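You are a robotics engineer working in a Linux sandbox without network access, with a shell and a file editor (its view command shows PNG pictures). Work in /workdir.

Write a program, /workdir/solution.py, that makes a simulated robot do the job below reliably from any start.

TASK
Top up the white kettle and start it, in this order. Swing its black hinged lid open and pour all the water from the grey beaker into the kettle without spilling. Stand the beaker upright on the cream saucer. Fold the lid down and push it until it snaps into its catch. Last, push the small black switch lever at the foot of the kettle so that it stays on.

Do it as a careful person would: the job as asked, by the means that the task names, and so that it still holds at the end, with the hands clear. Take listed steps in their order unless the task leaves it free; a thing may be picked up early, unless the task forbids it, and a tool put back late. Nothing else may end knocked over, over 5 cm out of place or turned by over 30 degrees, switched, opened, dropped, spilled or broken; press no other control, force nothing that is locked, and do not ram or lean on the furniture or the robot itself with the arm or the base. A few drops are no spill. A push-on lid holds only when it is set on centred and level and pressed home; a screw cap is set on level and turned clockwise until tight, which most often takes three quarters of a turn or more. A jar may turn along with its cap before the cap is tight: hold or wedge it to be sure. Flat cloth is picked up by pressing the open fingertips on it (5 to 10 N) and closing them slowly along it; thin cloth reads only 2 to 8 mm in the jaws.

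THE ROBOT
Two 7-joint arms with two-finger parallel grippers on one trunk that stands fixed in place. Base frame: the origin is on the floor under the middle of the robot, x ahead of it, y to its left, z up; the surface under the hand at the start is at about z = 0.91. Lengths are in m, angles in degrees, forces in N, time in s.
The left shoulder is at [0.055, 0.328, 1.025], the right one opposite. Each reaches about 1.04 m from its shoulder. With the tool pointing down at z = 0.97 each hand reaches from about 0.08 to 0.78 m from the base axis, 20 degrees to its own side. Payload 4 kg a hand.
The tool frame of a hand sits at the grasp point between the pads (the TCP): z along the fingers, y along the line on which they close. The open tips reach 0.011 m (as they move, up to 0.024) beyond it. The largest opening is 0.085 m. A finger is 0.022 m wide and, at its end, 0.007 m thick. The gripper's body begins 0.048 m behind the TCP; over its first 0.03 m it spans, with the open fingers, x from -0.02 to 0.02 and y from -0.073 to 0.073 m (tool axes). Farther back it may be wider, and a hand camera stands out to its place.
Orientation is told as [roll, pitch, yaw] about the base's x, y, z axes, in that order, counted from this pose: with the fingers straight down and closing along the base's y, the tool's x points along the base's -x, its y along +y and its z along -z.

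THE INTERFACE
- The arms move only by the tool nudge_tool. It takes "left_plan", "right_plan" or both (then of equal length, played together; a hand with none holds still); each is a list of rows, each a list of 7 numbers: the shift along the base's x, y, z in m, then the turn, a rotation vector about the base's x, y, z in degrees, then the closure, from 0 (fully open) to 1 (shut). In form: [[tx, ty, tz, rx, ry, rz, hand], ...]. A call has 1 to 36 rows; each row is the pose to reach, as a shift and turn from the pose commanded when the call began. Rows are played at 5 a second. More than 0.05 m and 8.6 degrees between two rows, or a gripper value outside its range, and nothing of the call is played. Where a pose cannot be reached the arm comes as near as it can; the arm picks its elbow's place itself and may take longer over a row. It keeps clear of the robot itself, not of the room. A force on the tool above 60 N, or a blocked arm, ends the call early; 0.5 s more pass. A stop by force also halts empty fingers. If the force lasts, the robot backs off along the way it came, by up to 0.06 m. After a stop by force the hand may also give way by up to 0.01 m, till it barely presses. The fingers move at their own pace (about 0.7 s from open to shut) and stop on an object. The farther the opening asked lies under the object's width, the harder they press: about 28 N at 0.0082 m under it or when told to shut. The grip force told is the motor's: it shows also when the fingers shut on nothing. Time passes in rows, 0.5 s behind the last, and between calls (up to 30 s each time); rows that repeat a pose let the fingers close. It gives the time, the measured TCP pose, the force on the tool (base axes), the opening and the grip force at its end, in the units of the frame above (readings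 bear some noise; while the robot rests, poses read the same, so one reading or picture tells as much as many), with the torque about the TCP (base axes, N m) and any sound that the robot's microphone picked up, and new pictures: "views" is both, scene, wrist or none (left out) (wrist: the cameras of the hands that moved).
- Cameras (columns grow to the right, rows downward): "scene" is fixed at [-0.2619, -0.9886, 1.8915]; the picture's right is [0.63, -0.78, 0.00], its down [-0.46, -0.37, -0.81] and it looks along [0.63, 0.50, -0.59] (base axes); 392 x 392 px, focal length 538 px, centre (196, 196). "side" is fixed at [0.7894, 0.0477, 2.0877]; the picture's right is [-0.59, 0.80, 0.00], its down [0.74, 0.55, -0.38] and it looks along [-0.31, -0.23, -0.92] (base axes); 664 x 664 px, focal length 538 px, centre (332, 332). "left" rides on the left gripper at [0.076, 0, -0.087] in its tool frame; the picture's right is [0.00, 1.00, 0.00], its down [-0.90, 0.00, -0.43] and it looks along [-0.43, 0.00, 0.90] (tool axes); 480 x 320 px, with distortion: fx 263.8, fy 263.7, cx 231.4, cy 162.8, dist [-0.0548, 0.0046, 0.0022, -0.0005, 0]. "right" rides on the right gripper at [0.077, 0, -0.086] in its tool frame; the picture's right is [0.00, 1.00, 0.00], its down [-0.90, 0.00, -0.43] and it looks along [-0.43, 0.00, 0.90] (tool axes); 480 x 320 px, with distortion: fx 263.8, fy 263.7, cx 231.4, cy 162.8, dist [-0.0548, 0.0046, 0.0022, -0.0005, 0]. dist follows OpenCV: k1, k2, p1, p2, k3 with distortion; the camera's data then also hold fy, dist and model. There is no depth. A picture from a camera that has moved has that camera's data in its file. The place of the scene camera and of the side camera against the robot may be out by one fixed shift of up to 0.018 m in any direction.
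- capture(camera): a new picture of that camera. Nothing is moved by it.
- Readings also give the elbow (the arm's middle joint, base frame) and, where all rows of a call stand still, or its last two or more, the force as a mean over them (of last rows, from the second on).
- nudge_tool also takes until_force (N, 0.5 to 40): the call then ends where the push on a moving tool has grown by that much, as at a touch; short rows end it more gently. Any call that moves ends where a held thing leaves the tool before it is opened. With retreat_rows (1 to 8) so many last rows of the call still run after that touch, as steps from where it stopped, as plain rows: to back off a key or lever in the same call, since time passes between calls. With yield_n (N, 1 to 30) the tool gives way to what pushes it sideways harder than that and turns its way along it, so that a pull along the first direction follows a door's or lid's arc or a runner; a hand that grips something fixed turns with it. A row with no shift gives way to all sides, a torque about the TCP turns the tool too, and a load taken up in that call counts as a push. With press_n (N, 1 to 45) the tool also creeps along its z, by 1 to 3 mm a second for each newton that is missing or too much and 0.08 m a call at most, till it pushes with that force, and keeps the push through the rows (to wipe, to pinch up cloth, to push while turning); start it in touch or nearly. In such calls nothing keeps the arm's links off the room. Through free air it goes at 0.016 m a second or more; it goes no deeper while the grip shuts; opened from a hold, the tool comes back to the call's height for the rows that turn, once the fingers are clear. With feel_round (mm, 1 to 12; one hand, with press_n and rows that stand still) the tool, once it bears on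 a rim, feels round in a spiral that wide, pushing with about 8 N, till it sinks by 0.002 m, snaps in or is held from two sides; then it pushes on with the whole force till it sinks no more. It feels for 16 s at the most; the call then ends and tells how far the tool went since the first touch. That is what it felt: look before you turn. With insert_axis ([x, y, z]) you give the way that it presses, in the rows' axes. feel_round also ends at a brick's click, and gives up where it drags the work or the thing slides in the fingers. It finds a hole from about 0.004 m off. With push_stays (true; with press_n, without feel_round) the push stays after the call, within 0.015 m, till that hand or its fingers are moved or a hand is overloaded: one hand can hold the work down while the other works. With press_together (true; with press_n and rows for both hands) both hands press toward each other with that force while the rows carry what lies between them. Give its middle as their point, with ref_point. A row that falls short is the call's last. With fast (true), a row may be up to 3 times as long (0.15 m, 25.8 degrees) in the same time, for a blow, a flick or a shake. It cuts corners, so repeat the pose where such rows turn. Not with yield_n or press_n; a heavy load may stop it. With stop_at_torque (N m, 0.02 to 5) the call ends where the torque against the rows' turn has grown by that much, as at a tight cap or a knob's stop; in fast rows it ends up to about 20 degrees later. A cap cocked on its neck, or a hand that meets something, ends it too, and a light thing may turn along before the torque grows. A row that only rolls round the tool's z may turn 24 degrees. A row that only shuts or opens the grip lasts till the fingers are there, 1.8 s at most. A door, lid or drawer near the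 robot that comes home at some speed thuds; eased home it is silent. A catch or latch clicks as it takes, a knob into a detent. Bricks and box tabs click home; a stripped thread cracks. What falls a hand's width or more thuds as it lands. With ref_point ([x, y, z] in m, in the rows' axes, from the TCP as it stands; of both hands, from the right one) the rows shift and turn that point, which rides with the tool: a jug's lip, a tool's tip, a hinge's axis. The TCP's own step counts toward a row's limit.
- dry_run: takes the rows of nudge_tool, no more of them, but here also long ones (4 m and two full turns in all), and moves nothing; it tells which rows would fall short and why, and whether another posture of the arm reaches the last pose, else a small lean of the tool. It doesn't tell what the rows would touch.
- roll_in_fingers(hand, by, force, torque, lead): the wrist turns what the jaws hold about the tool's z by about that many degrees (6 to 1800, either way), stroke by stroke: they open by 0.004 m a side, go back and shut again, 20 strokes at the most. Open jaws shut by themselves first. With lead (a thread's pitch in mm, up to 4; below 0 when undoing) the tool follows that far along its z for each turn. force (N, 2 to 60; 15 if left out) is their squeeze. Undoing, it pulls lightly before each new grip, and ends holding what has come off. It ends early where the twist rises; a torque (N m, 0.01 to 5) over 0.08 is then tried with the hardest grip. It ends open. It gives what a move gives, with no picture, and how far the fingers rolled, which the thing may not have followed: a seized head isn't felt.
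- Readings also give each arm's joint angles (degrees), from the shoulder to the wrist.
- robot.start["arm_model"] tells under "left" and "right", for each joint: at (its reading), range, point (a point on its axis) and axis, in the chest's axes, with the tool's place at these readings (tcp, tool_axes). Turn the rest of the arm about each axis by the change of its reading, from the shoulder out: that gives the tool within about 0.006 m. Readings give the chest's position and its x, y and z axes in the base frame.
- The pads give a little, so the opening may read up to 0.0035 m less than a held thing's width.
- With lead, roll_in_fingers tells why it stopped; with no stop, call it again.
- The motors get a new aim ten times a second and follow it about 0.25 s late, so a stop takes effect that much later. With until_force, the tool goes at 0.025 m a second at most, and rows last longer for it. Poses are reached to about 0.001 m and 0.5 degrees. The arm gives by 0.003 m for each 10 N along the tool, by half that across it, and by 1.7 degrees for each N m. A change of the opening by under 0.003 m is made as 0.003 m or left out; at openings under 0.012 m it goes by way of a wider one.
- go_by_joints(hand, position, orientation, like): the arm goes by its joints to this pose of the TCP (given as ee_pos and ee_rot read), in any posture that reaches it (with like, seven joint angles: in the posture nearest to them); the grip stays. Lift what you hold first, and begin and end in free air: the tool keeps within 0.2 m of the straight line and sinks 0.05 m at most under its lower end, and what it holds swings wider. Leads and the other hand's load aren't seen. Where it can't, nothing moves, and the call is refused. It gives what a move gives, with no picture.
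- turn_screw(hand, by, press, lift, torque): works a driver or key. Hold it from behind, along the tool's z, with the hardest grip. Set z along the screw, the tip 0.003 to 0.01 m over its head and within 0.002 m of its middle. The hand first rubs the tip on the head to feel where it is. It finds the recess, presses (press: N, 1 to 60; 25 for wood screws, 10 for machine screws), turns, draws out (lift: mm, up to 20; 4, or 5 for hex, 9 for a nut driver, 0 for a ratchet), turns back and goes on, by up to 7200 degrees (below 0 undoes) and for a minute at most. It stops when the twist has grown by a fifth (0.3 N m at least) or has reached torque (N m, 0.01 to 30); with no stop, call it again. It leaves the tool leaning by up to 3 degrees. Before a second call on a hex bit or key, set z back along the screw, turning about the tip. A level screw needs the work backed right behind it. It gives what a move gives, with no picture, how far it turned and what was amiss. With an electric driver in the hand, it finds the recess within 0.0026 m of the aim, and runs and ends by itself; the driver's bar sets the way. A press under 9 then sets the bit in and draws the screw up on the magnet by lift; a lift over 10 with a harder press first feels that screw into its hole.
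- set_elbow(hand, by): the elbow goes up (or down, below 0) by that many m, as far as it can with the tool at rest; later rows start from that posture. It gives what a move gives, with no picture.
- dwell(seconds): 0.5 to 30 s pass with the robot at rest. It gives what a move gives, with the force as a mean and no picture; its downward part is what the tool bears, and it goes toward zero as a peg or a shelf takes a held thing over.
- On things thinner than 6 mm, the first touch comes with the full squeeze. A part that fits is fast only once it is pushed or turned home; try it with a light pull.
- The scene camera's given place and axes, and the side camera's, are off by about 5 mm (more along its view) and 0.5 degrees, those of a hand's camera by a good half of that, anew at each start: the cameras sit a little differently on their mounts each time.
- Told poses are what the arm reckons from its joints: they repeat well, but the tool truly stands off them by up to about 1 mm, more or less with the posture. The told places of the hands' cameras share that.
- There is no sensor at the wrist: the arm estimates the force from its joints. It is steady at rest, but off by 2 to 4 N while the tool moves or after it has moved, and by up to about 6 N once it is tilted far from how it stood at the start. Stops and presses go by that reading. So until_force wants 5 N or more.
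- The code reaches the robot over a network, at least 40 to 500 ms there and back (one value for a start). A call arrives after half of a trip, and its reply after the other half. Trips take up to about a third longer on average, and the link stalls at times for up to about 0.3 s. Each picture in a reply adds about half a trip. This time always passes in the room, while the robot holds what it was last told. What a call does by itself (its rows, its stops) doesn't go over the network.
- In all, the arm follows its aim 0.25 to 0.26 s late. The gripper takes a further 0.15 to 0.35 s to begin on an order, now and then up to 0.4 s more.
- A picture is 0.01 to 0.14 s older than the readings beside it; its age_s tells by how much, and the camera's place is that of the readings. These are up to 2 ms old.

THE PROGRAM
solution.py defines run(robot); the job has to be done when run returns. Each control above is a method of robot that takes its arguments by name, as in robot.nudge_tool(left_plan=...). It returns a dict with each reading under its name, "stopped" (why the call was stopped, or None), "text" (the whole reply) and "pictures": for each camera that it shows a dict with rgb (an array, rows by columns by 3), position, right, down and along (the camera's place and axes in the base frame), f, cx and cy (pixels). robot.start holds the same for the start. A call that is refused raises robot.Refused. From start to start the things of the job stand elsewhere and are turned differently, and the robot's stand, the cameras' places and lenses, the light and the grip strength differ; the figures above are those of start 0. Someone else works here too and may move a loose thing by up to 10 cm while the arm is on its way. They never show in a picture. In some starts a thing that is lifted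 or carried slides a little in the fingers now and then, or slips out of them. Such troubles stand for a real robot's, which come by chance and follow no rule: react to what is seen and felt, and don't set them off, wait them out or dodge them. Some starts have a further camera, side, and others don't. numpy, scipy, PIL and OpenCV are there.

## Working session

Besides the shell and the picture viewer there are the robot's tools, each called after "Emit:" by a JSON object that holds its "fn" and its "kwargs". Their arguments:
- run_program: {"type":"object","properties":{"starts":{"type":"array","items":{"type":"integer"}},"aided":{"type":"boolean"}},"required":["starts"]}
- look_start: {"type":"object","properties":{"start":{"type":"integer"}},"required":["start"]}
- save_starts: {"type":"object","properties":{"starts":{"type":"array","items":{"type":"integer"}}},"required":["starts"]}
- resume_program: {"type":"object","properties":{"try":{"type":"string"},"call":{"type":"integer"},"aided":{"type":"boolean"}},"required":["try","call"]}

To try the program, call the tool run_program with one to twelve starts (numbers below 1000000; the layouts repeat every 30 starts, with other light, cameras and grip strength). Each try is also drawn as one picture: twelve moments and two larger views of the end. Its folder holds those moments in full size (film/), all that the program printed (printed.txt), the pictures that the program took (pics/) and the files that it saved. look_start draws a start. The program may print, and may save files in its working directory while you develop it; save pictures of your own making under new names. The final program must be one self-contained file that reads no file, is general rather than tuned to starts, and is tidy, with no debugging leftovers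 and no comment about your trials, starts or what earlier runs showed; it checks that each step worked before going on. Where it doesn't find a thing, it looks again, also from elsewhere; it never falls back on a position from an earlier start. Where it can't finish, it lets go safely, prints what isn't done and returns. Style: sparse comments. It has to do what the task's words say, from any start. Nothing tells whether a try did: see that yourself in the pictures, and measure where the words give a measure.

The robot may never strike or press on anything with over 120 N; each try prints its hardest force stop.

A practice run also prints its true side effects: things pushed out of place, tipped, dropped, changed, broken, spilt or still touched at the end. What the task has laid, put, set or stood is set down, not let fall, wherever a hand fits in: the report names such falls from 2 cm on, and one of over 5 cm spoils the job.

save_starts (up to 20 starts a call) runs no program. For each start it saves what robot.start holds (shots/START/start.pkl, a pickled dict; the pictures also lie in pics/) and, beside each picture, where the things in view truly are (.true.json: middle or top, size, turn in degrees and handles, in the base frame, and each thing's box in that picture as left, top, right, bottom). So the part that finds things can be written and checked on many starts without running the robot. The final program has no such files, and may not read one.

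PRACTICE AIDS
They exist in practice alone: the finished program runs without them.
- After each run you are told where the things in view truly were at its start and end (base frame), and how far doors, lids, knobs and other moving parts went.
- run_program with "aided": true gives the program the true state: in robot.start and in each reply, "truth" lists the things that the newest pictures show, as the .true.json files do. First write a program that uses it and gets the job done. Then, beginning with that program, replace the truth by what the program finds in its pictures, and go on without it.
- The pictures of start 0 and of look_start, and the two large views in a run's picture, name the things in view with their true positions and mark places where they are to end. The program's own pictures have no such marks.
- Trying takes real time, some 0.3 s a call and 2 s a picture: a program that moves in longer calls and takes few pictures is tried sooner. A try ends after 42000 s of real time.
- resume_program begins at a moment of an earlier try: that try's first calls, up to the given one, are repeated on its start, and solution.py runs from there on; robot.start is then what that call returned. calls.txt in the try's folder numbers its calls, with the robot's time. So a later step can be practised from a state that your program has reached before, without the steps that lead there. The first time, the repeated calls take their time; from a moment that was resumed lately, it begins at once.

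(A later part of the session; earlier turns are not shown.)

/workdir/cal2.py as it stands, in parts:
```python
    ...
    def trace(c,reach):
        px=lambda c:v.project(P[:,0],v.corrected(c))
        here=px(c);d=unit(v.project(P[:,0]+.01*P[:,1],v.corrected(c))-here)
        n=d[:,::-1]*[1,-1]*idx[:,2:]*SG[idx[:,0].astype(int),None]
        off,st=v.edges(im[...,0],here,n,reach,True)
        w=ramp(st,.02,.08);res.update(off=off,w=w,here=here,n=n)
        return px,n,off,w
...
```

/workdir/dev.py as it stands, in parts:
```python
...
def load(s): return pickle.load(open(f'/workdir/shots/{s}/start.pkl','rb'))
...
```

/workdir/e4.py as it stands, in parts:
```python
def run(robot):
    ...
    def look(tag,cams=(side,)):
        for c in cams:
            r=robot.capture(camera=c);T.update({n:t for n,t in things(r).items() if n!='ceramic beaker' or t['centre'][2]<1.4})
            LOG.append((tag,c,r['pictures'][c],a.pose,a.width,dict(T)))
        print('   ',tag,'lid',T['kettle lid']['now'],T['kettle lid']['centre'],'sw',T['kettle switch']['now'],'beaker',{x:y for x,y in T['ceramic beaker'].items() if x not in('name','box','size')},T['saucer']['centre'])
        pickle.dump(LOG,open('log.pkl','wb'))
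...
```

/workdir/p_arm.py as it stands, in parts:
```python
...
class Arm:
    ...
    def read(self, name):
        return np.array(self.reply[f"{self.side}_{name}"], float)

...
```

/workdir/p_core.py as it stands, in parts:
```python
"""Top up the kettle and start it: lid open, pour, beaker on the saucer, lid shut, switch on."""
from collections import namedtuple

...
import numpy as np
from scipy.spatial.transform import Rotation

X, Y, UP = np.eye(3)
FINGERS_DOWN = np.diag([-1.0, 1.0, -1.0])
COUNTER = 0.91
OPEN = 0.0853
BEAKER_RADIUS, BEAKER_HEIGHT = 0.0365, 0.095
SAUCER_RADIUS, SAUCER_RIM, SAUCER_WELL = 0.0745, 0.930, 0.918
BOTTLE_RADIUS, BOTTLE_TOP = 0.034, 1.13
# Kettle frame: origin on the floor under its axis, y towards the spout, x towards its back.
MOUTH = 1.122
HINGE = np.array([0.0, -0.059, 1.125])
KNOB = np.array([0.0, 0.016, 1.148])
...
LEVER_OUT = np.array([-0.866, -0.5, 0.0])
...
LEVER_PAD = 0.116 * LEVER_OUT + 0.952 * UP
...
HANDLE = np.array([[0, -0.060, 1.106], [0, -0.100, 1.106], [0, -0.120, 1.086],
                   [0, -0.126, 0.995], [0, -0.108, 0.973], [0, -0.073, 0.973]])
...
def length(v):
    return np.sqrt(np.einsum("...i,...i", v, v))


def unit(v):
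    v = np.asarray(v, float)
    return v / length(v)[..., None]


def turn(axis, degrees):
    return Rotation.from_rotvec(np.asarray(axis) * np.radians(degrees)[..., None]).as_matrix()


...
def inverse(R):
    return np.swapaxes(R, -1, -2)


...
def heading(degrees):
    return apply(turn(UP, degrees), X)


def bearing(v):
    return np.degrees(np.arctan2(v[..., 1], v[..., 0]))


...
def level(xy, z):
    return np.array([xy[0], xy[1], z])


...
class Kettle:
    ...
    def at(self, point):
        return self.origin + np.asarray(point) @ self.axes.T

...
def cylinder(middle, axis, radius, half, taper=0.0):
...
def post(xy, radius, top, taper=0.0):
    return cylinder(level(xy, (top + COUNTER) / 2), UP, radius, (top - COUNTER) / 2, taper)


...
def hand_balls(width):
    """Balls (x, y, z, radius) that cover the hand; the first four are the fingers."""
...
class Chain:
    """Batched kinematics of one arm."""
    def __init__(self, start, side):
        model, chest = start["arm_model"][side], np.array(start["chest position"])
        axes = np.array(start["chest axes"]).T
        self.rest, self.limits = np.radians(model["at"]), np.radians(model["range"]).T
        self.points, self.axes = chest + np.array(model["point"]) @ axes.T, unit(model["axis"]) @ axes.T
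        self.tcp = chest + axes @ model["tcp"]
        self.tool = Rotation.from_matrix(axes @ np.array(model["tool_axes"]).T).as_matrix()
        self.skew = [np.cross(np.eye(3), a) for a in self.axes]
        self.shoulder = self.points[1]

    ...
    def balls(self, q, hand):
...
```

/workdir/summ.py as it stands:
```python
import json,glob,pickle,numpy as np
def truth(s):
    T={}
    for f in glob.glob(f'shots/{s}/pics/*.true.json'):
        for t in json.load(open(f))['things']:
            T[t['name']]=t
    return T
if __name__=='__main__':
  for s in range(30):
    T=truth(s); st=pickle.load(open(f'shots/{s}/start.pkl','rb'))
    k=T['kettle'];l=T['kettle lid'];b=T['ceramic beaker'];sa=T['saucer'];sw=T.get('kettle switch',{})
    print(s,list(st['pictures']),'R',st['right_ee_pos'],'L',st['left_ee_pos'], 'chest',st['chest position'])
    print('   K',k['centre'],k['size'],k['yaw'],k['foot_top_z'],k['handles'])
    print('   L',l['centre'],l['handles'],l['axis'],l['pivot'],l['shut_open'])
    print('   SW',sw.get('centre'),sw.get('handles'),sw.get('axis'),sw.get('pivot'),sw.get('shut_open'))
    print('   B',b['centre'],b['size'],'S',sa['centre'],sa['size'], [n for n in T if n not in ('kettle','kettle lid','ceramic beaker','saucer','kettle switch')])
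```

View /workdir/v/a.png

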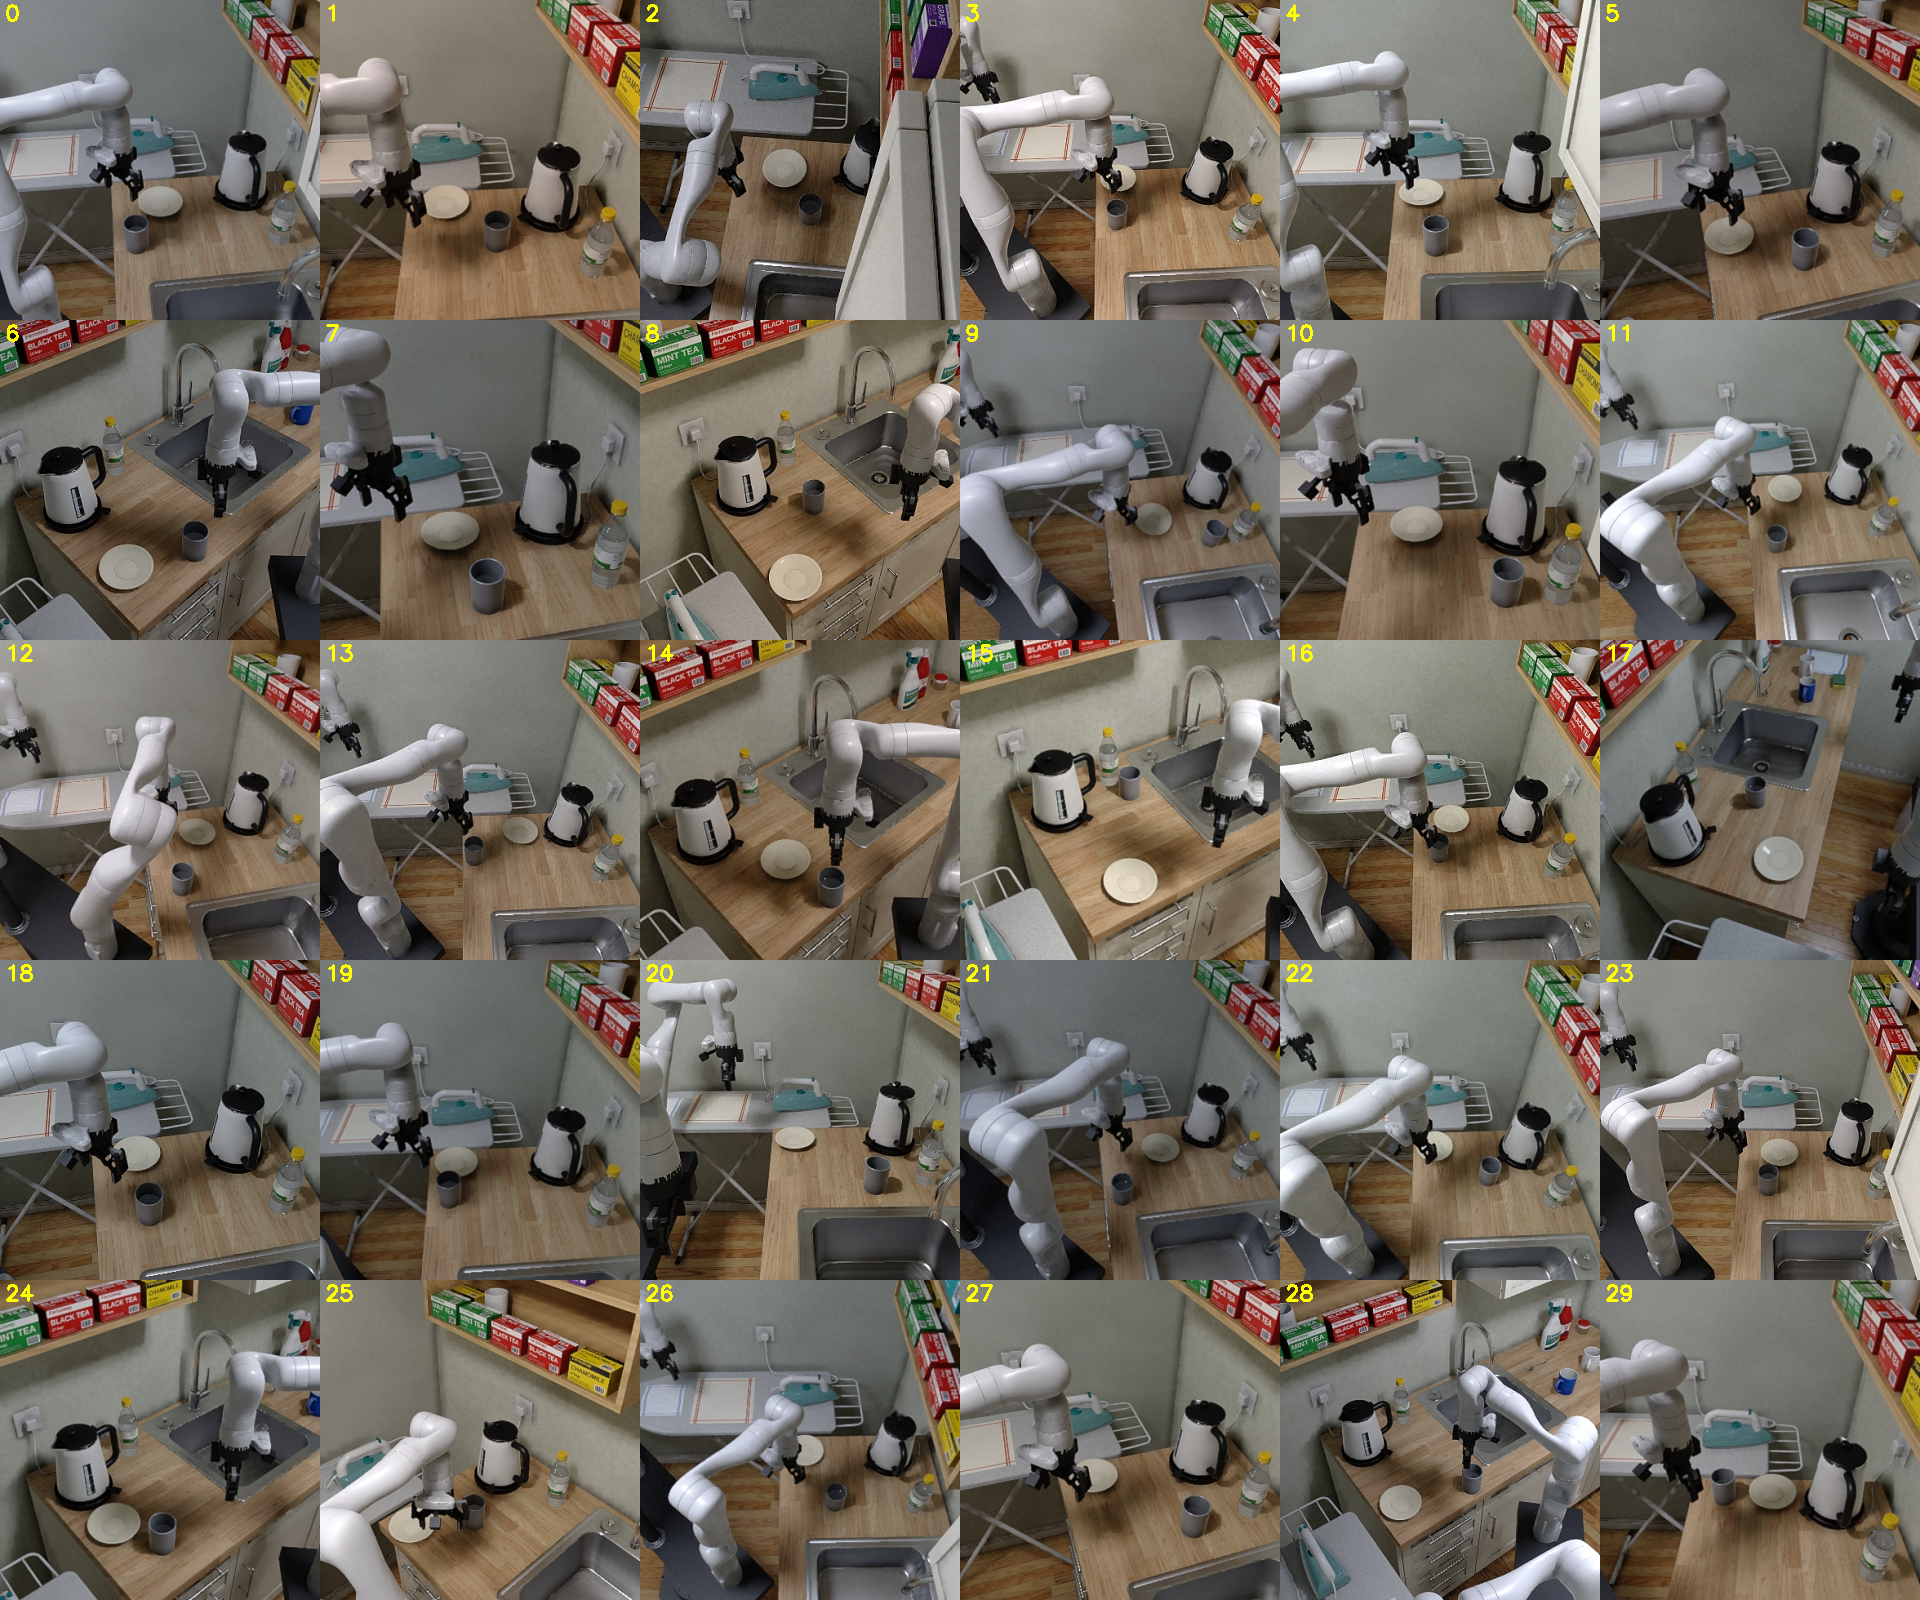

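```bash
cd /workdir && export OMP_NUM_THREADS=1 OPENBLAS_NUM_THREADS=1 && cat > p_view.py <<'EOF'


# ---------------------------------------------------------------- pictures

def ramp(value, zero, one):
    return np.clip((value - zero) / (one - zero), 0, 1)


def arc(radius, z, begin, end, count):
    return radius * heading(np.linspace(begin, end, count)) + z * UP


def ring(radius, z, count=48):
    return arc(radius, z, 0, 360, count + 1)[:-1]


class View:
    """One picture with its camera's place, and a mask of what is hidden in it."""

    def __init__(self, picture):
        self.picture = picture
        self.position = np.array(picture["position"], float)
        self.axes = Rotation.from_matrix(np.array([picture[k] for k in ("right", "down", "along")], float).T).as_matrix()
        self.rgb = cv2.GaussianBlur(np.asarray(picture["rgb"], np.float32), (0, 0), 0.6)
        grey = self.rgb.mean(2)
        self.light = grey / max(np.percentile(grey, 85), 1.0)
        soft = cv2.GaussianBlur(self.rgb, (0, 0), 0.7)
        self.warmth = (soft[..., 0] - soft[..., 2]) / (soft.sum(2) + 20)
        self.free = np.ones(grey.shape, np.float32)

    def corrected(self, change):
        """The camera's place after a shift (m) and a turn (degrees) in its own axes."""
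        return self.position + self.axes @ change[:3], self.axes @ turn(change[3:], 1.0)

    def project(self, points, place=None):
        position, axes = place or (self.position, self.axes)
        c, d = self.picture, (points - position) @ axes
        depth = np.maximum(d[..., 2], 1e-4)
        x, y = np.clip(d[..., 0] / depth, -2, 2), np.clip(d[..., 1] / depth, -2, 2)
        k1, k2, p1, p2, k3 = c.get("dist", np.zeros(5))
        r = x * x + y * y
        gain = 1 + r * (k1 + r * (k2 + r * k3))
        u = x * gain + 2 * p1 * x * y + p2 * (r + 2 * x * x)
        v = y * gain + 2 * p2 * x * y + p1 * (r + 2 * y * y)
        return np.stack([c["cx"] - 0.5 + c["f"] * u, c["cy"] - 0.5 + c.get("fy", c["f"]) * v], -1)

    def scale(self, points):
        """Pixels a metre at these points."""
        return self.picture["f"] / np.maximum((points - self.position) @ self.axes[:, 2], 0.02)

    @staticmethod
    def sample(image, pixels):
        flat = pixels.reshape(len(pixels), -1, 2).astype(np.float32)
        values = cv2.remap(image.astype(np.float32), flat, None, cv2.INTER_LINEAR, borderMode=cv2.BORDER_CONSTANT)
        return values.reshape(*pixels.shape[:-1], *image.shape[2:])

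    def mean(self, image, points, weights=1.0):
        """The picture's mean over each row of points, and the share of them that is in sight."""
        pixels = self.project(points)
        free = self.sample(self.free, pixels) * weights
        return (self.sample(image, pixels) * free).sum(-1) / (free.sum(-1) + 1e-6), free.mean(-1)

    def facing(self, spots, points):
        """The points set about each spot, with their x towards the camera."""
        toward = unit((self.position - spots) * [1, 1, 0] + 1e-9 * X)
        return spots[:, None] + points @ np.stack([toward, np.cross(UP, toward), 0 * toward + UP], 1)

    def contrast(self, image, inside, outside):
        (a, seen_a), (b, seen_b) = self.mean(image, inside), self.mean(image, outside)
        return (a - b) * np.minimum(seen_a, seen_b)

    def hide(self, points):
        if ((points - self.position) @ self.axes[:, 2]).min() > 0.005:
            hull = cv2.convexHull(np.round(self.project(points) * 16).astype(np.int32))
            cv2.fillConvexPoly(self.free, hull, 0, shift=4)

    def hide_balls(self, middles, radii):
        for middle, radius in zip(middles, radii):
            self.hide(middle + ring(radius, 0, 12) @ self.axes.T)

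    def without(self, parts):
        view = copy.copy(self)
        view.free = self.free.copy()
        for points in parts:
            view.hide(points)
        return view

    def outline(self, points, step=2.5):
        """Evenly spaced points on the silhouette of a convex part, as mixes of its corners, with outward normals."""
        pixels = self.project(points)
        first = cv2.convexHull(pixels.astype(np.float32), returnPoints=False)[:, 0]
        second = np.roll(first, -1)
        sides = pixels[second] - pixels[first] + 1e-9
        ends = np.cumsum(length(sides))
        along = np.arange(step / 2, ends[-1], max(step, ends[-1] / 160))
        i = np.searchsorted(ends, along)
        share = (1 - (ends[i] - along) / length(sides[i]))[:, None]
        return (first[i], second[i], share), unit(sides[i][:, ::-1] * [1, -1])

    def edges(self, image, pixels, normals, reach):
        """Where the strongest edge lies along each normal (pixels), and its strength; a grey picture has to rise there."""
        steps = np.arange(-reach - 1, reach + 1.01, 0.5)
        line = pixels[:, None] + steps[:, None] * normals[:, None]
        side = (normals[:, ::-1] * [1, -1])[:, None]
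        profile = sum(self.sample(image, line + s * side) for s in (-1, 0, 1)) / 3
        slope = profile[:, 2:] - profile[:, :-2]
        strength = np.maximum(slope, 0) if image.ndim == 2 else length(slope)
        peak = (strength[:, 1:-1] >= strength[:, :-2]) & (strength[:, 1:-1] > strength[:, 2:])
        i = np.argmax(strength[:, 1:-1] * peak * np.exp(-0.5 * (steps[2:-2] / reach) ** 2), 1) + 1
        a, b, c = (strength[np.arange(len(i)), i + k] for k in (-1, 0, 1))
        offset = steps[i + 1] + 0.25 * (a - c) / np.minimum(a - 2 * b + c, -1e-9)
        found = peak.any(1)
        return np.where(found, offset, 0), b * found

    def in_sight(self, pixels, normals):
        return np.minimum(self.sample(self.free, pixels + 2 * normals), self.sample(self.free, pixels - 2 * normals)) > 0.99


def mix(points, corners):
    first, second, share = corners
    return points[first] + (points[second] - points[first]) * share


Fit = namedtuple("Fit", "values share count")


def fit_edges(trace, guess, spread, reaches):
    """Moves a model's outline onto the edges of a picture.

    trace(values, reach) gives a function from values to pixels, their normals, and the offsets and weights of the
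    edges found. The fit tells the share of the outline that lies on an edge, and the number of its points.
    """
    guess, spread = np.array(guess, float), np.array(spread, float)
    values, share, count = guess.copy(), 0.0, 0
    for reach in reaches:
        pixels, normals, offsets, weights = trace(values, reach)
        count = len(offsets)
        if np.count_nonzero(weights) < 12:
            return Fit(values, 0.0, count)
        here = pixels(values)
        J = np.stack([((pixels(values + 0.01 * s) - here) * normals).sum(1) / 0.01 for s in np.diag(spread)], 1)
        step = np.zeros(len(values))
        for width in (reach, reach / 2, reach / 3, reach / 3):
            w = weights / (1 + ((offsets - J @ step) / max(width, 0.8)) ** 2) ** 2
            step = np.linalg.solve((J.T * w) @ J + np.eye(len(step)), (J.T * w) @ offsets - (values - guess) / spread)
        values = values + step * spread
        share = float(np.mean((np.abs(offsets - J @ step) < 1.2) & (weights > 0.25)))
    return Fit(values, share, count)
EOF
sed -i 's/^from collections import namedtuple/import copy\nfrom collections import namedtuple/' p_core.py
cat > p_find.py <<'EOF'


# ---------------------------------------------------------------- finding things roughly

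def grid(middle, reach, step):
    steps = np.arange(-round(reach / step), round(reach / step) + 1) * step
    spots = np.stack(np.meshgrid(steps, steps, 0.0), -1).reshape(-1, 3)
    return level(middle, 0.0) + spots[length(spots) <= reach]


def best_spot(score, spots):
    spots = grid(spots[np.argmax(score(spots))], 0.016, 0.002)
    scores = score(spots)
    return spots[np.argmax(scores)], float(scores.max())


def body_radius(z):
    return np.interp(z, [BODY_FOOT, MOUTH], [0.078, 0.060])


def darkness(view):
    return ramp(view.light, 0.36, 0.2)


def kettle_score(views, spots):
    """A black top and a black foot, each against something lighter, with white between them."""
    top = np.r_[ring(0.04, 1.125, 10), ring(0.018, 1.125, 4)], arc(0.076, 1.125, 80, 280, 12)
    foot = arc(0.084, 0.926, -70, 70, 12), arc(0.112, COUNTER, -70, 70, 12)
    body = np.concatenate([arc(body_radius(z), z, -55, 55, 6) for z in (0.96, 1.0, 1.04, 1.08)])
    total = 0.0
    for view in views:
        dark = darkness(view)
        parts = [view.contrast(dark, view.facing(spots, a), view.facing(spots, b)) for a, b in (top, foot)]
        white, seen = view.mean(ramp(view.light, 0.35, 0.6) * ramp(view.warmth, 0.11, 0.07), view.facing(spots, body))
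        total = total + parts[0] + parts[1] + (white - 0.7) * seen
    return total


def kettle_yaw(views, spot):
    """The turn that puts handle and lever on black, and the room beside them on something lighter."""
    yaws = np.arange(-180, 180, 3.0)
    black = np.r_[polyline(HANDLE[1:-1], 4), [LEVER_PAD, LEVER_PAD - 0.008 * LEVER_OUT]]
    total = 0.0
    for view in views:
        points = spot + black @ inverse(turn(UP, yaws))
        rays = points[:, :, None] + unit(view.position - points)[:, :, None] * np.linspace(0.02, 0.3, 15)[:, None]
        clear = post(spot, 0.072, MOUTH + 0.01, 0.1)(rays).min(2) > 0
        dark, seen = view.mean(ramp(view.light, 0.5, 0.3), points, clear)
        total = total + (dark - 0.5) * seen
    return float(yaws[np.argmax(gaussian_filter1d(total, 1.5, mode="wrap"))])


def polyline(points, pieces):
    steps = np.linspace(0, len(points) - 1, (len(points) - 1) * pieces + 1)
    return np.stack([np.interp(steps, np.arange(len(points)), column) for column in points.T], 1)


def wood(view, kettle):
    """Lightness and warmth of the worktop in front of the kettle."""
    pixels = view.project(level(grid(kettle.at([-0.2, -0.12, 0]), 0.2, 0.01).T, COUNTER + np.zeros(1257)).T)
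    pixels = pixels[view.sample(view.free, pixels) > 0.99]
    if len(pixels) < 20:
        return 0.8, 0.12
    light, warmth = view.sample(view.light, pixels), view.sample(view.warmth, pixels)
    warm = warmth >= np.percentile(warmth, 40)
    return float(np.median(light[warm])), float(np.median(warmth[warm]))


def upright_score(view, image, spots, radius, low, high, margin):
    inside = np.r_[arc(0.8 * radius, low, -90, 90, 7), arc(0.8 * radius, high, 90, 270, 7),
                   ring(0.75 * radius, (low + high) / 2, 8), ring(0.3 * radius, high, 3)]
    sides = [[0, s * (radius + margin), z] for s in (1, -1) for z in np.linspace(low, high, 5)[1:-1]]
    outside = np.r_[arc(radius + margin, low, -90, 90, 8), arc(radius + margin, high, 90, 270, 8), sides]
    return view.contrast(image, view.facing(spots, inside), view.facing(spots, outside))


def beaker_score(views, kettle, spots):
    total = 0.0
    for view in views:
        light, warmth = wood(view, kettle)
        grey = ramp(warmth - view.warmth, 0.05, 0.09) * ramp(view.light / light, 1.3, 1.1)
        total = total + upright_score(view, grey, spots, BEAKER_RADIUS, COUNTER + 0.004, COUNTER + BEAKER_HEIGHT, 0.012)
    return total


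def saucer_score(views, kettle, spots):
    total = 0.0
    for view in views:
        light, warmth = wood(view, kettle)
        cream = ramp(warmth - view.warmth, 0.025, 0.055) * ramp(view.light / light, 0.75, 1.0)
        inside = np.r_[ring(0.064, SAUCER_RIM - 0.003, 20), ring(0.04, SAUCER_WELL, 8)]
        total = total + view.contrast(cream, spots[:, None] + inside, spots[:, None] + ring(0.087, SAUCER_RIM, 24))
    return total


def bottle_score(views, kettle, spots):
    total = 0.0
    for view in views:
        red, green, blue = np.moveaxis(view.rgb + 10, 2, 0)
        yellow = ramp(blue / green, 0.55, 0.4) * ramp(green / red, 0.7, 0.8)
        total = total + upright_score(view, yellow, spots, 0.014, BOTTLE_TOP - 0.014, BOTTLE_TOP, 0.012)
    return total
EOF
python - <<'EOF'
import re
s=open('/workdir/p_core.py').read()
s=s.replace("from scipy.spatial.transform import Rotation","from scipy.ndimage import gaussian_filter1d\nfrom scipy.spatial import ConvexHull\nfrom scipy.spatial.transform import Rotation")
s=s.replace("MOUTH = 1.122\n","BODY_FOOT, MOUTH = 0.938, 1.122\n")
s=s.replace("""    return np.array([xy[0], xy[1], z])""","""    return np.asarray(xy, float)[..., :2] @ np.eye(3)[:2] + z * UP""")
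open('/workdir/p_core.py','w').write(s)
s=open('/workdir/p_find.py').read()
s=s.replace("level(grid(kettle.at([-0.2, -0.12, 0]), 0.2, 0.01).T, COUNTER + np.zeros(1257)).T","level(grid(kettle.at([-0.2, -0.12, 0]), 0.2, 0.01), COUNTER)")
open('/workdir/p_find.py','w').write(s)
EOF
cat > vdev.py <<'EOF'
import os
exec(''.join(open('/workdir/'+f).read() for f in ('p_core.py','p_paths.py','p_view.py','p_find.py','p_fit.py') if os.path.exists('/workdir/'+f)))
from dev import load,truth,tile,pickle,glob
np.set_printoptions(suppress=True,linewidth=200,precision=4)
def tool(st,side): return np.array(st[side+'_ee_pos']),Rotation.from_euler('xyz',st[side+'_ee_rot'],degrees=True).as_matrix()@FINGERS_DOWN
def tk(T): l=T['kettle lid'];return Kettle(*l['centre'][:2],bearing(np.array(l['axis'])))
def sview(st,cam):
    v=View(st['pictures'][cam])
    for side in('left','right'):
        ch=Chain(st,side);m,r=ch.balls(ch.rest[None],hand_balls(OPEN));v.hide_balls(m[0],r)
    return v
EOF
cat > t_find.py <<'EOF'
from vdev import *
import sys,time
cams=sys.argv[1].split(',')
for s in range(30):
    st=load(s);T=truth(s);k=tk(T);V=[sview(st,c) for c in cams]
    t0=time.time()
    out=[]
    def rep(name,score,spots,true):
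        p,sc=best_spot(score,spots);far=spots[length(spots-p)>0.08];o=score(far).max()
        out.append('%s %3.0f %.2f/%.2f'%(name,length(level(p,0)-level(true,0))*1000,sc,o));return p
    p=rep('K',lambda sp:kettle_score(V,sp),grid([0.6,0],0.9,0.012),k.origin)
    y=kettle_yaw(V,p);out.append('yaw %4.0f'%(y-k.yaw));t1=time.time()
    ke=Kettle(*p[:2],y);sp=grid(ke.at([-0.15,-0.1,0]),0.45,0.008)
    rep('B',lambda sp:beaker_score(V,ke,sp),sp,T['ceramic beaker']['centre'])
    rep('S',lambda sp:saucer_score(V,ke,sp),sp,T['saucer']['centre'])
    rep('bo',lambda sp:bottle_score(V,ke,sp),sp,k.at([.06,-.22,0]))
    print(s,' | '.join(out),'%.1f'%(t1-t0))
EOF
python t_find.py scene
```

```text
0 K   4 2.15/0.86 | yaw    0 | B  13 0.81/0.53 | S  17 0.88/0.47 | bo   9 0.95/0.01 0.2
1 K  23 2.02/0.91 | yaw    6 | B  17 0.80/0.54 | S 290 0.54/0.41 | bo  22 0.86/0.04 0.2
2 K  27 1.15/0.90 | yaw  210 | B 789 0.69/0.43 | S 233 0.32/0.30 | bo 819 0.61/0.30 0.2
3 K  20 2.15/0.79 | yaw    9 | B  16 0.80/0.56 | S 362 0.68/0.47 | bo  11 0.95/0.04 0.2
4 K  30 2.12/0.91 | yaw    3 | B  22 0.77/0.54 | S  22 0.55/0.46 | bo  25 0.79/0.04 0.2
5 K  23 2.12/0.95 | yaw    9 | B  15 0.86/0.47 | S  16 0.85/0.62 | bo  16 0.90/0.03 0.2
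6 K  33 2.21/0.89 | yaw    0 | B  23 0.99/0.50 | S  22 0.96/0.61 | bo  46 0.81/0.24 0.2
7 K  17 2.08/0.95 | yaw    3 | B   9 0.84/0.57 | S   8 0.71/0.49 | bo  10 0.98/0.06 0.2
8 K  34 2.21/0.82 | yaw    0 | B  24 0.89/0.54 | S  29 0.76/0.59 | bo  40 0.87/0.31 0.2
9 K   2 2.22/0.76 | yaw    3 | B   3 0.94/0.64 | S  11 0.74/0.67 | bo   6 0.96/0.00 0.2
10 K  17 2.09/0.90 | yaw    0 | B  13 0.80/0.55 | S  18 0.55/0.44 | bo  12 1.00/0.05 0.2
11 K  13 2.17/0.72 | yaw    6 | B   4 0.88/0.60 | S   2 0.74/0.64 | bo   3 0.95/0.06 0.2
12 K   9 2.21/0.91 | yaw    6 | B   9 0.86/0.48 | S  18 0.82/0.58 | bo   7 0.89/0.01 0.2
13 K  26 2.11/0.90 | yaw    9 | B  18 0.72/0.65 | S  28 0.93/0.60 | bo  11 0.98/0.02 0.2
14 K   9 2.22/0.87 | yaw  198 | B 563 0.42/0.24 | S  21 0.85/0.58 | bo   7 0.88/0.19 0.2
15 K  12 2.26/0.87 | yaw    0 | B  32 0.71/0.52 | S  27 0.85/0.61 | bo  21 0.86/0.18 0.2
16 K  23 2.10/0.73 | yaw    3 | B 321 0.62/0.49 | S 272 0.60/0.49 | bo  19 0.99/0.07 0.2
17 K  16 1.98/0.67 | yaw -177 | B 298 0.56/0.21 | S 325 0.58/0.40 | bo   5 0.85/0.01 0.2
18 K  14 2.09/0.90 | yaw    0 | B   8 0.89/0.54 | S 299 0.63/0.44 | bo  12 0.99/0.06 0.2
19 K  16 2.09/0.90 | yaw    3 | B  10 0.68/0.65 | S 329 0.57/0.52 | bo  18 0.96/0.02 0.2
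20 K  14 2.11/0.89 | yaw    0 | B  13 0.81/0.51 | S  13 0.75/0.46 | bo   8 0.93/0.09 0.2
21 K  18 2.18/0.89 | yaw    6 | B   7 0.92/0.54 | S  10 0.88/0.61 | bo   5 0.94/0.00 0.2
22 K  11 2.10/0.74 | yaw    6 | B   7 0.85/0.56 | S 352 0.73/0.41 | bo   9 0.99/0.00 0.2
23 K  15 2.13/0.82 | yaw    3 | B  10 0.72/0.52 | S   9 0.85/0.51 | bo  17 0.81/0.47 0.2
24 K  20 2.26/0.95 | yaw    0 | B  11 0.93/0.47 | S  11 1.00/0.63 | bo  34 0.77/0.12 0.2
25 K  18 2.26/0.86 | yaw    6 | B  15 0.66/0.47 | S 390 0.54/0.44 | bo  10 0.95/0.04 0.2
26 K  15 2.07/0.60 | yaw   66 | B  13 0.84/0.80 | S 324 0.68/0.58 | bo  11 0.99/0.72 0.2
27 K  11 2.19/0.86 | yaw    6 | B  13 0.85/0.49 | S 362 0.57/0.50 | bo   9 0.95/0.04 0.2
28 K   3 2.23/0.84 | yaw  183 | B 582 0.19/0.08 | S 282 0.18/0.11 | bo   2 0.74/0.17 0.2
29 K  28 2.09/0.83 | yaw    3 | B 466 0.79/0.70 | S  29 0.88/0.49 | bo  23 0.99/0.06 0.2
```

```bash
cd /workdir && export OMP_NUM_THREADS=1 OPENBLAS_NUM_THREADS=1 && cat > t_col.py <<'EOF'
from vdev import *
R={}
for s in range(30):
    st=load(s);T=truth(s);k=tk(T)
    for cam in('scene','side','right','left'):
        v=sview(st,cam);L=np.log(v.rgb+4)
        def col(P):
            px=v.project(P);px=px[v.sample(v.free,px)>.99]
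            if len(px)<len(P)*.4:return None
            c=v.sample(L,px);return np.stack([c[:,0]-c[:,1],c[:,1]-c[:,2],c.mean(1)],1)
        w=col(level(grid(k.at([-0.2,-0.12,0]),0.2,0.01),COUNTER))
        if w is None: continue
        w0=np.median(w,0);R.setdefault('wood0',[]).append(w0);R.setdefault('wood',[]).extend(w-w0)
        b=level(T['ceramic beaker']['centre'],0);sa=level(T['saucer']['centre'],0)
        for n,P in (('beaker',b+np.r_[ring(.015,.95,10),ring(.015,.93,10)]),('beakertop',b+ring(.015,1.0,10)),('saucer',sa+np.r_[ring(.045,.925,10),ring(.02,.92,10)]),('white',v.facing(k.origin[None],arc(.07,1.0,-30,30,10))[0]),('lid',k.origin+ring(.03,1.13,10)),('sink',k.at([-.2,-.55,0])+ring(.1,.9,20)),('board',k.at([-.4,.3,0])+ring(.1,.88,20))):
            c=col(P)
            if c is not None:R.setdefault(n,[]).append(np.median(c,0)-w0)
for n,c in R.items(): print(n,len(c),*[np.percentile(np.array(c)[:,i],[2,15,50,85,98]).round(2) for i in range(3)])
EOF
python t_col.py
```

```text
wood0 88 [0.11 0.15 0.18 0.21 0.23] [0.16 0.2  0.25 0.31 0.33] [4.32 4.45 4.56 4.68 4.8 ]
wood 102802 [-0.2  -0.12  0.    0.09  0.18] [-0.32 -0.13  0.    0.14  0.28] [-1.8  -0.58  0.    0.26  0.53]
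beaker 83 [-0.23 -0.19 -0.15 -0.1  -0.05] [-0.37 -0.32 -0.26 -0.19 -0.11] [-1.   -0.79 -0.51 -0.09  0.14]
beakertop 79 [-0.27 -0.23 -0.21 -0.18 -0.14] [-0.39 -0.37 -0.33 -0.29 -0.25] [-1.56 -1.14 -0.87 -0.47 -0.25]
saucer 88 [-0.18 -0.16 -0.14 -0.13 -0.11] [-0.23 -0.2  -0.16 -0.1  -0.02] [-0.11  0.12  0.43  0.61  0.72]
white 60 [-0.19 -0.18 -0.16 -0.15 -0.13] [-0.3  -0.27 -0.24 -0.2  -0.18] [0.04 0.19 0.3  0.43 0.52]
lid 60 [-0.19 -0.17 -0.13 -0.11 -0.08] [-0.31 -0.29 -0.25 -0.22 -0.19] [-1.99 -1.88 -1.79 -1.68 -1.49]
sink 37 [-0.17 -0.16 -0.14 -0.13 -0.11] [-0.24 -0.23 -0.18 -0.15 -0.13] [-0.84 -0.56 -0.44 -0.11  0.09]
board 66 [-0.34 -0.2  -0.19 -0.17 -0.16] [-0.33 -0.31 -0.28 -0.25 -0.22] [-0.04  0.27  0.39  0.52  0.61]
```

```bash
cd /workdir && export OMP_NUM_THREADS=1 OPENBLAS_NUM_THREADS=1 && python - <<'EOF'
s=open('p_view.py').read()
s=s.replace("""        soft = cv2.GaussianBlur(self.rgb, (0, 0), 0.7)
        self.warmth = (soft[..., 0] - soft[..., 2]) / (soft.sum(2) + 20)
""","""        red, green, blue = np.moveaxis(np.log(cv2.GaussianBlur(self.rgb, (0, 0), 0.7) + 4), 2, 0)
        self.redness, self.yellowness = red - green, green - blue
""")
open('p_view.py','w').write(s)
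EOF
cat > p_find.py <<'EOF'


# ---------------------------------------------------------------- finding things roughly

def grid(middle, reach, step):
    steps = np.arange(-round(reach / step), round(reach / step) + 1) * step
    spots = np.stack(np.meshgrid(steps, steps, 0.0), -1).reshape(-1, 3)
    return level(middle, 0.0) + spots[length(spots) <= reach]


def best_spot(score, spots):
    spots = grid(spots[np.argmax(score(spots))], 0.016, 0.002)
    scores = score(spots)
    return spots[np.argmax(scores)], float(scores.max())


def body_radius(z):
    return np.interp(z, [BODY_FOOT, MOUTH], [0.078, 0.060])


def kettle_score(views, spots):
    """A black top and a black foot, each against something lighter, with white between them."""
    top = np.r_[ring(0.04, 1.125, 10), ring(0.018, 1.125, 4)], arc(0.076, 1.125, 80, 280, 12)
    foot = arc(0.084, 0.926, -70, 70, 12), arc(0.112, COUNTER, -70, 70, 12)
    body = np.concatenate([arc(body_radius(z), z, -55, 55, 6) for z in (0.96, 1.0, 1.04, 1.08)])
    total = 0.0
    for view in views:
        black, pale = ramp(view.light, 0.36, 0.2), ramp(view.light, 0.35, 0.6) * ramp(view.redness, 0.16, 0.1)
        white, seen = view.mean(pale, view.facing(spots, body))
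        total = total + (white - 0.7) * seen
        for inside, outside in (top, foot):
            total = total + view.contrast(black, view.facing(spots, inside), view.facing(spots, outside))
    return total


def kettle_yaw(views, spot):
    """The turn that puts handle and lever on something darker than what lies beside them."""
    yaws = np.arange(-180, 180, 3.0)
    line = np.linspace(0, 1, 4, endpoint=False)[:, None, None] * np.diff(HANDLE, axis=0) + HANDLE[:-1]
    black = np.r_[line.reshape(-1, 3), [LEVER_PAD - back * LEVER_OUT for back in (-0.004, 0, 0.004, 0.008, 0.012)]]
    points, total = spot + black @ inverse(turn(UP, yaws)), 0.0
    for view in views:
        rays = points[:, :, None] + unit(view.position - points)[:, :, None] * np.linspace(0.015, 0.3, 20)[:, None]
        clear = post(spot, 0.074, MOUTH + 0.012, 0.1)(rays).min(2) > 0
        shade, pixels = np.log(view.light + 0.05), view.project(points)
        across = 0.02 * view.scale(spot + UP) * ring(1, 0, 8)[:, :2]
        around = view.sample(shade, pixels[:, :, None] + across)
        sides = np.minimum(around[..., :4], around[..., 4:]).max(-1)
        ridge = ramp(sides - view.sample(shade, pixels), 0.2, 0.7) * ramp(view.sample(view.light, pixels), 0.6, 0.4)
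        total = total + ((ridge - 0.3) * clear * view.sample(view.free, pixels)).mean(1)
    total = gaussian_filter1d(total, 1.0, mode="wrap")
    return float(yaws[np.argmax(total)]), float(total.max())


def against_wood(view, kettle):
    """Lightness, redness and yellowness of a picture against those of the worktop in front of the kettle."""
    pixels = view.project(level(grid(kettle.at([-0.2, -0.12, 0]), 0.2, 0.01), COUNTER))
    pixels = pixels[view.sample(view.free, pixels) > 0.99]
    wood = 0.8, 0.18, 0.25
    if len(pixels) > 40:
        colours = np.array([view.sample(image, pixels) for image in (view.light, view.redness, view.yellowness)])
        wood = np.median(colours[:, colours[1] >= np.percentile(colours[1], 80) - 0.1], 1)
    return view.light / wood[0], view.redness - wood[1], view.yellowness - wood[2]


def patch_score(view, match, wood, inside, outside):
    (filled, seen), (spread, seen_round) = view.mean(match, inside), view.mean(match, outside)
    backed = 0.6 + 0.4 * view.mean(wood, outside)[0]
    return ((filled - spread) * backed - 0.15) * np.sqrt(seen * seen_round)


def upright(view, spots, radius, low, high):
    """Points within and round the silhouette of a standing cylinder."""
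    wide = radius + 0.012
    inside = np.r_[arc(0.8 * radius, low, -90, 90, 7), arc(0.8 * radius, high, 90, 270, 7),
                   ring(0.75 * radius, (low + high) / 2, 8), ring(0.3 * radius, high, 3)]
    sides = [[0, s * wide, z] for s in (1, -1) for z in np.linspace(low, high, 5)[1:-1]]
    outside = np.r_[arc(wide, low, -90, 90, 8), arc(wide, high, 90, 270, 8), sides]
    return view.facing(spots, inside), view.facing(spots, outside)


def beaker_score(views, kettle, spots):
    total = 0.0
    for view in views:
        light, red, yellow = against_wood(view, kettle)
        grey = ramp(red, -0.05, -0.1) * ramp(yellow, -0.1, -0.2) * ramp(light, 1.35, 1.1)
        shape = upright(view, spots, BEAKER_RADIUS, COUNTER + 0.004, COUNTER + BEAKER_HEIGHT)
        total = total + patch_score(view, grey, ramp(red, -0.1, -0.05), *shape)
    return total


def saucer_score(views, kettle, spots):
    inside, total = np.r_[ring(0.064, SAUCER_RIM - 0.003, 20), ring(0.04, SAUCER_WELL, 8)], 0.0
    for view in views:
        light, red, yellow = against_wood(view, kettle)
        cream = ramp(red, -0.06, -0.11) * ramp(yellow, -0.3, -0.24) * ramp(light, 0.6, 0.85)
        shape = spots[:, None] + inside, spots[:, None] + ring(0.087, SAUCER_RIM, 24)
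        total = total + patch_score(view, cream, ramp(red, -0.1, -0.05), *shape)
    return total


def bottle_score(views, kettle, spots):
    total = 0.0
    for view in views:
        yellow = ramp(view.yellowness, 0.6, 0.9) * ramp(view.redness, 0.36, 0.24)
        total = total + view.contrast(yellow, *upright(view, spots, 0.014, BOTTLE_TOP - 0.014, BOTTLE_TOP))
    return total
EOF
sed -i "s/y=kettle_yaw(V,p);out.append('yaw %4.0f'%(y-k.yaw))/y,ys=kettle_yaw(V,p);out.append('yaw %4.0f %.2f'%(y-k.yaw,ys))/; s/ke=Kettle(\*p\[:2\],y)/ke=Kettle(*p[:2],k.yaw)/" t_find.py; python t_find.py scene
```

```text
0 K   4 2.15/0.86 | yaw    0 0.18 | B   9 0.60/0.29 | S  17 0.82/0.22 | bo  10 0.97/0.00 0.2
1 K  20 2.09/0.91 | yaw    0 0.21 | B  15 0.60/0.35 | S  14 0.53/0.14 | bo  23 0.91/0.05 0.2
2 K  27 1.15/0.90 | yaw    0 0.29 | B  17 0.77/0.22 | S 240 0.11/0.08 | bo 687 0.01/0.00 0.2
3 K  20 2.15/0.79 | yaw    9 0.18 | B  15 0.51/0.23 | S 376 0.24/0.18 | bo  10 0.97/0.03 0.2
4 K  30 2.12/0.91 | yaw    6 0.41 | B  23 0.60/0.28 | S  21 0.66/0.21 | bo  26 0.82/0.04 0.2
5 K  23 2.12/0.95 | yaw    9 0.26 | B  15 0.69/0.18 | S  15 0.72/0.15 | bo  15 0.94/0.03 0.2
6 K  33 2.21/0.89 | yaw   -3 0.49 | B  23 0.77/0.11 | S  22 0.84/0.20 | bo  48 0.85/0.24 0.2
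7 K  17 2.08/0.95 | yaw    3 0.24 | B   8 0.63/0.20 | S  12 0.62/0.19 | bo  10 0.99/0.08 0.2
8 K  34 2.21/0.82 | yaw    0 0.55 | B  24 0.59/0.25 | S  18 0.85/0.23 | bo  42 0.93/0.29 0.2
9 K   2 2.22/0.76 | yaw    3 0.42 | B   1 0.74/0.35 | S   8 0.75/0.28 | bo   6 0.97/0.00 0.2
10 K  17 2.09/0.90 | yaw    3 0.27 | B  13 0.64/0.20 | S  20 0.73/0.12 | bo  12 1.00/0.05 0.2
11 K  13 2.17/0.72 | yaw    3 0.29 | B   6 0.66/0.37 | S   1 0.79/0.23 | bo   3 0.96/0.00 0.2
12 K   9 2.21/0.91 | yaw    3 0.30 | B  10 0.69/0.20 | S  16 0.79/0.08 | bo   5 0.92/0.00 0.2
13 K  26 2.11/0.90 | yaw    9 0.20 | B  18 0.51/0.30 | S  19 0.85/0.33 | bo  10 0.98/0.01 0.2
14 K   9 2.22/0.87 | yaw   -6 0.53 | B  11 0.52/0.16 | S 184 0.20/0.14 | bo   7 0.92/0.23 0.2
15 K  12 2.26/0.87 | yaw    0 0.40 | B  34 0.34/0.25 | S  20 0.85/0.15 | bo  21 0.87/0.16 0.2
16 K  23 2.10/0.73 | yaw    3 0.22 | B  19 0.38/0.24 | S  11 0.30/0.10 | bo  18 1.00/0.04 0.2
17 K  16 1.98/0.67 | yaw   -6 0.37 | B  18 0.39/0.19 | S   8 0.85/0.23 | bo   6 0.87/0.01 0.2
18 K  14 2.09/0.90 | yaw    0 0.24 | B   9 0.65/0.27 | S   8 0.49/0.20 | bo  12 0.99/0.05 0.2
19 K  16 2.09/0.90 | yaw    3 0.23 | B  11 0.47/0.33 | S   4 0.46/0.26 | bo  18 0.98/0.02 0.2
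20 K  14 2.11/0.89 | yaw    0 0.37 | B  16 0.61/0.23 | S  20 0.59/0.19 | bo   8 0.97/0.07 0.2
21 K  18 2.18/0.89 | yaw    6 0.26 | B   6 0.70/0.21 | S   6 0.83/0.15 | bo   6 0.96/0.01 0.2
22 K  11 2.10/0.74 | yaw    9 0.20 | B   4 0.63/0.43 | S   9 0.48/0.26 | bo   8 0.99/0.01 0.2
23 K  15 2.13/0.82 | yaw    3 0.18 | B   8 0.51/0.21 | S  12 0.83/0.13 | bo  16 0.86/0.46 0.2
24 K  20 2.26/0.95 | yaw   -3 0.51 | B  11 0.71/0.22 | S  21 0.85/0.19 | bo  33 0.79/0.12 0.2
25 K  18 2.26/0.86 | yaw    9 0.26 | B  13 0.55/0.14 | S  20 0.20/0.16 | bo   9 0.97/0.02 0.2
26 K  15 2.07/0.58 | yaw    3 0.32 | B  12 0.76/0.35 | S  11 0.41/0.23 | bo  10 1.00/0.74 0.2
27 K  11 2.19/0.86 | yaw    3 0.26 | B  14 0.63/0.20 | S  27 0.25/0.11 | bo   8 0.98/0.03 0.2
28 K   3 2.23/0.84 | yaw    0 0.54 | B  10 0.55/0.18 | S  10 0.85/0.21 | bo   4 0.73/0.05 0.2
29 K  28 2.10/0.83 | yaw    3 0.21 | B 466 0.52/0.45 | S  26 0.70/0.18 | bo  24 1.00/0.09 0.2
```

```bash
cd /workdir && export OMP_NUM_THREADS=1 OPENBLAS_NUM_THREADS=1 && cat > t_v.py <<'EOF'
from vdev import *
ims=[]
for s in (2,14,29,15,3):
    st=load(s);T=truth(s);k=tk(T);v=sview(st,'scene')
    light,red,yellow=against_wood(v,k)
    f=lambda *a:(np.stack(a[::-1],2)*255*(0.4+0.6*v.free[...,None])).astype(np.uint8)
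    ims.append([v.picture['rgb'][:,:,::-1],f(ramp(red, -0.06, -0.11),ramp(yellow, -0.3, -0.24),ramp(light, 0.6, 0.85)),f(*[ramp(red, -0.05, -0.1) * ramp(yellow, -0.1, -0.2) * ramp(light, 1.35, 1.1)]*3)])
    px=v.project(level(T['saucer']['centre'],.92)+ring(.04,0,10));print(s,[np.median(v.sample(i,px)).round(2) for i in(light,red,yellow)])
cv2.imwrite('v/a.png',np.hstack([np.vstack(i) for i in ims]))
EOF
python t_v.py
```

```text
2 [np.float32(2.08), np.float32(-0.23), np.float32(-0.28)]
14 [np.float32(2.02), np.float32(-0.25), np.float32(-0.32)]
29 [np.float32(1.3), np.float32(-0.16), np.float32(-0.18)]
15 [np.float32(1.82), np.float32(-0.17), np.float32(-0.22)]
3 [np.float32(1.23), np.float32(-0.2), np.float32(-0.27)]
```

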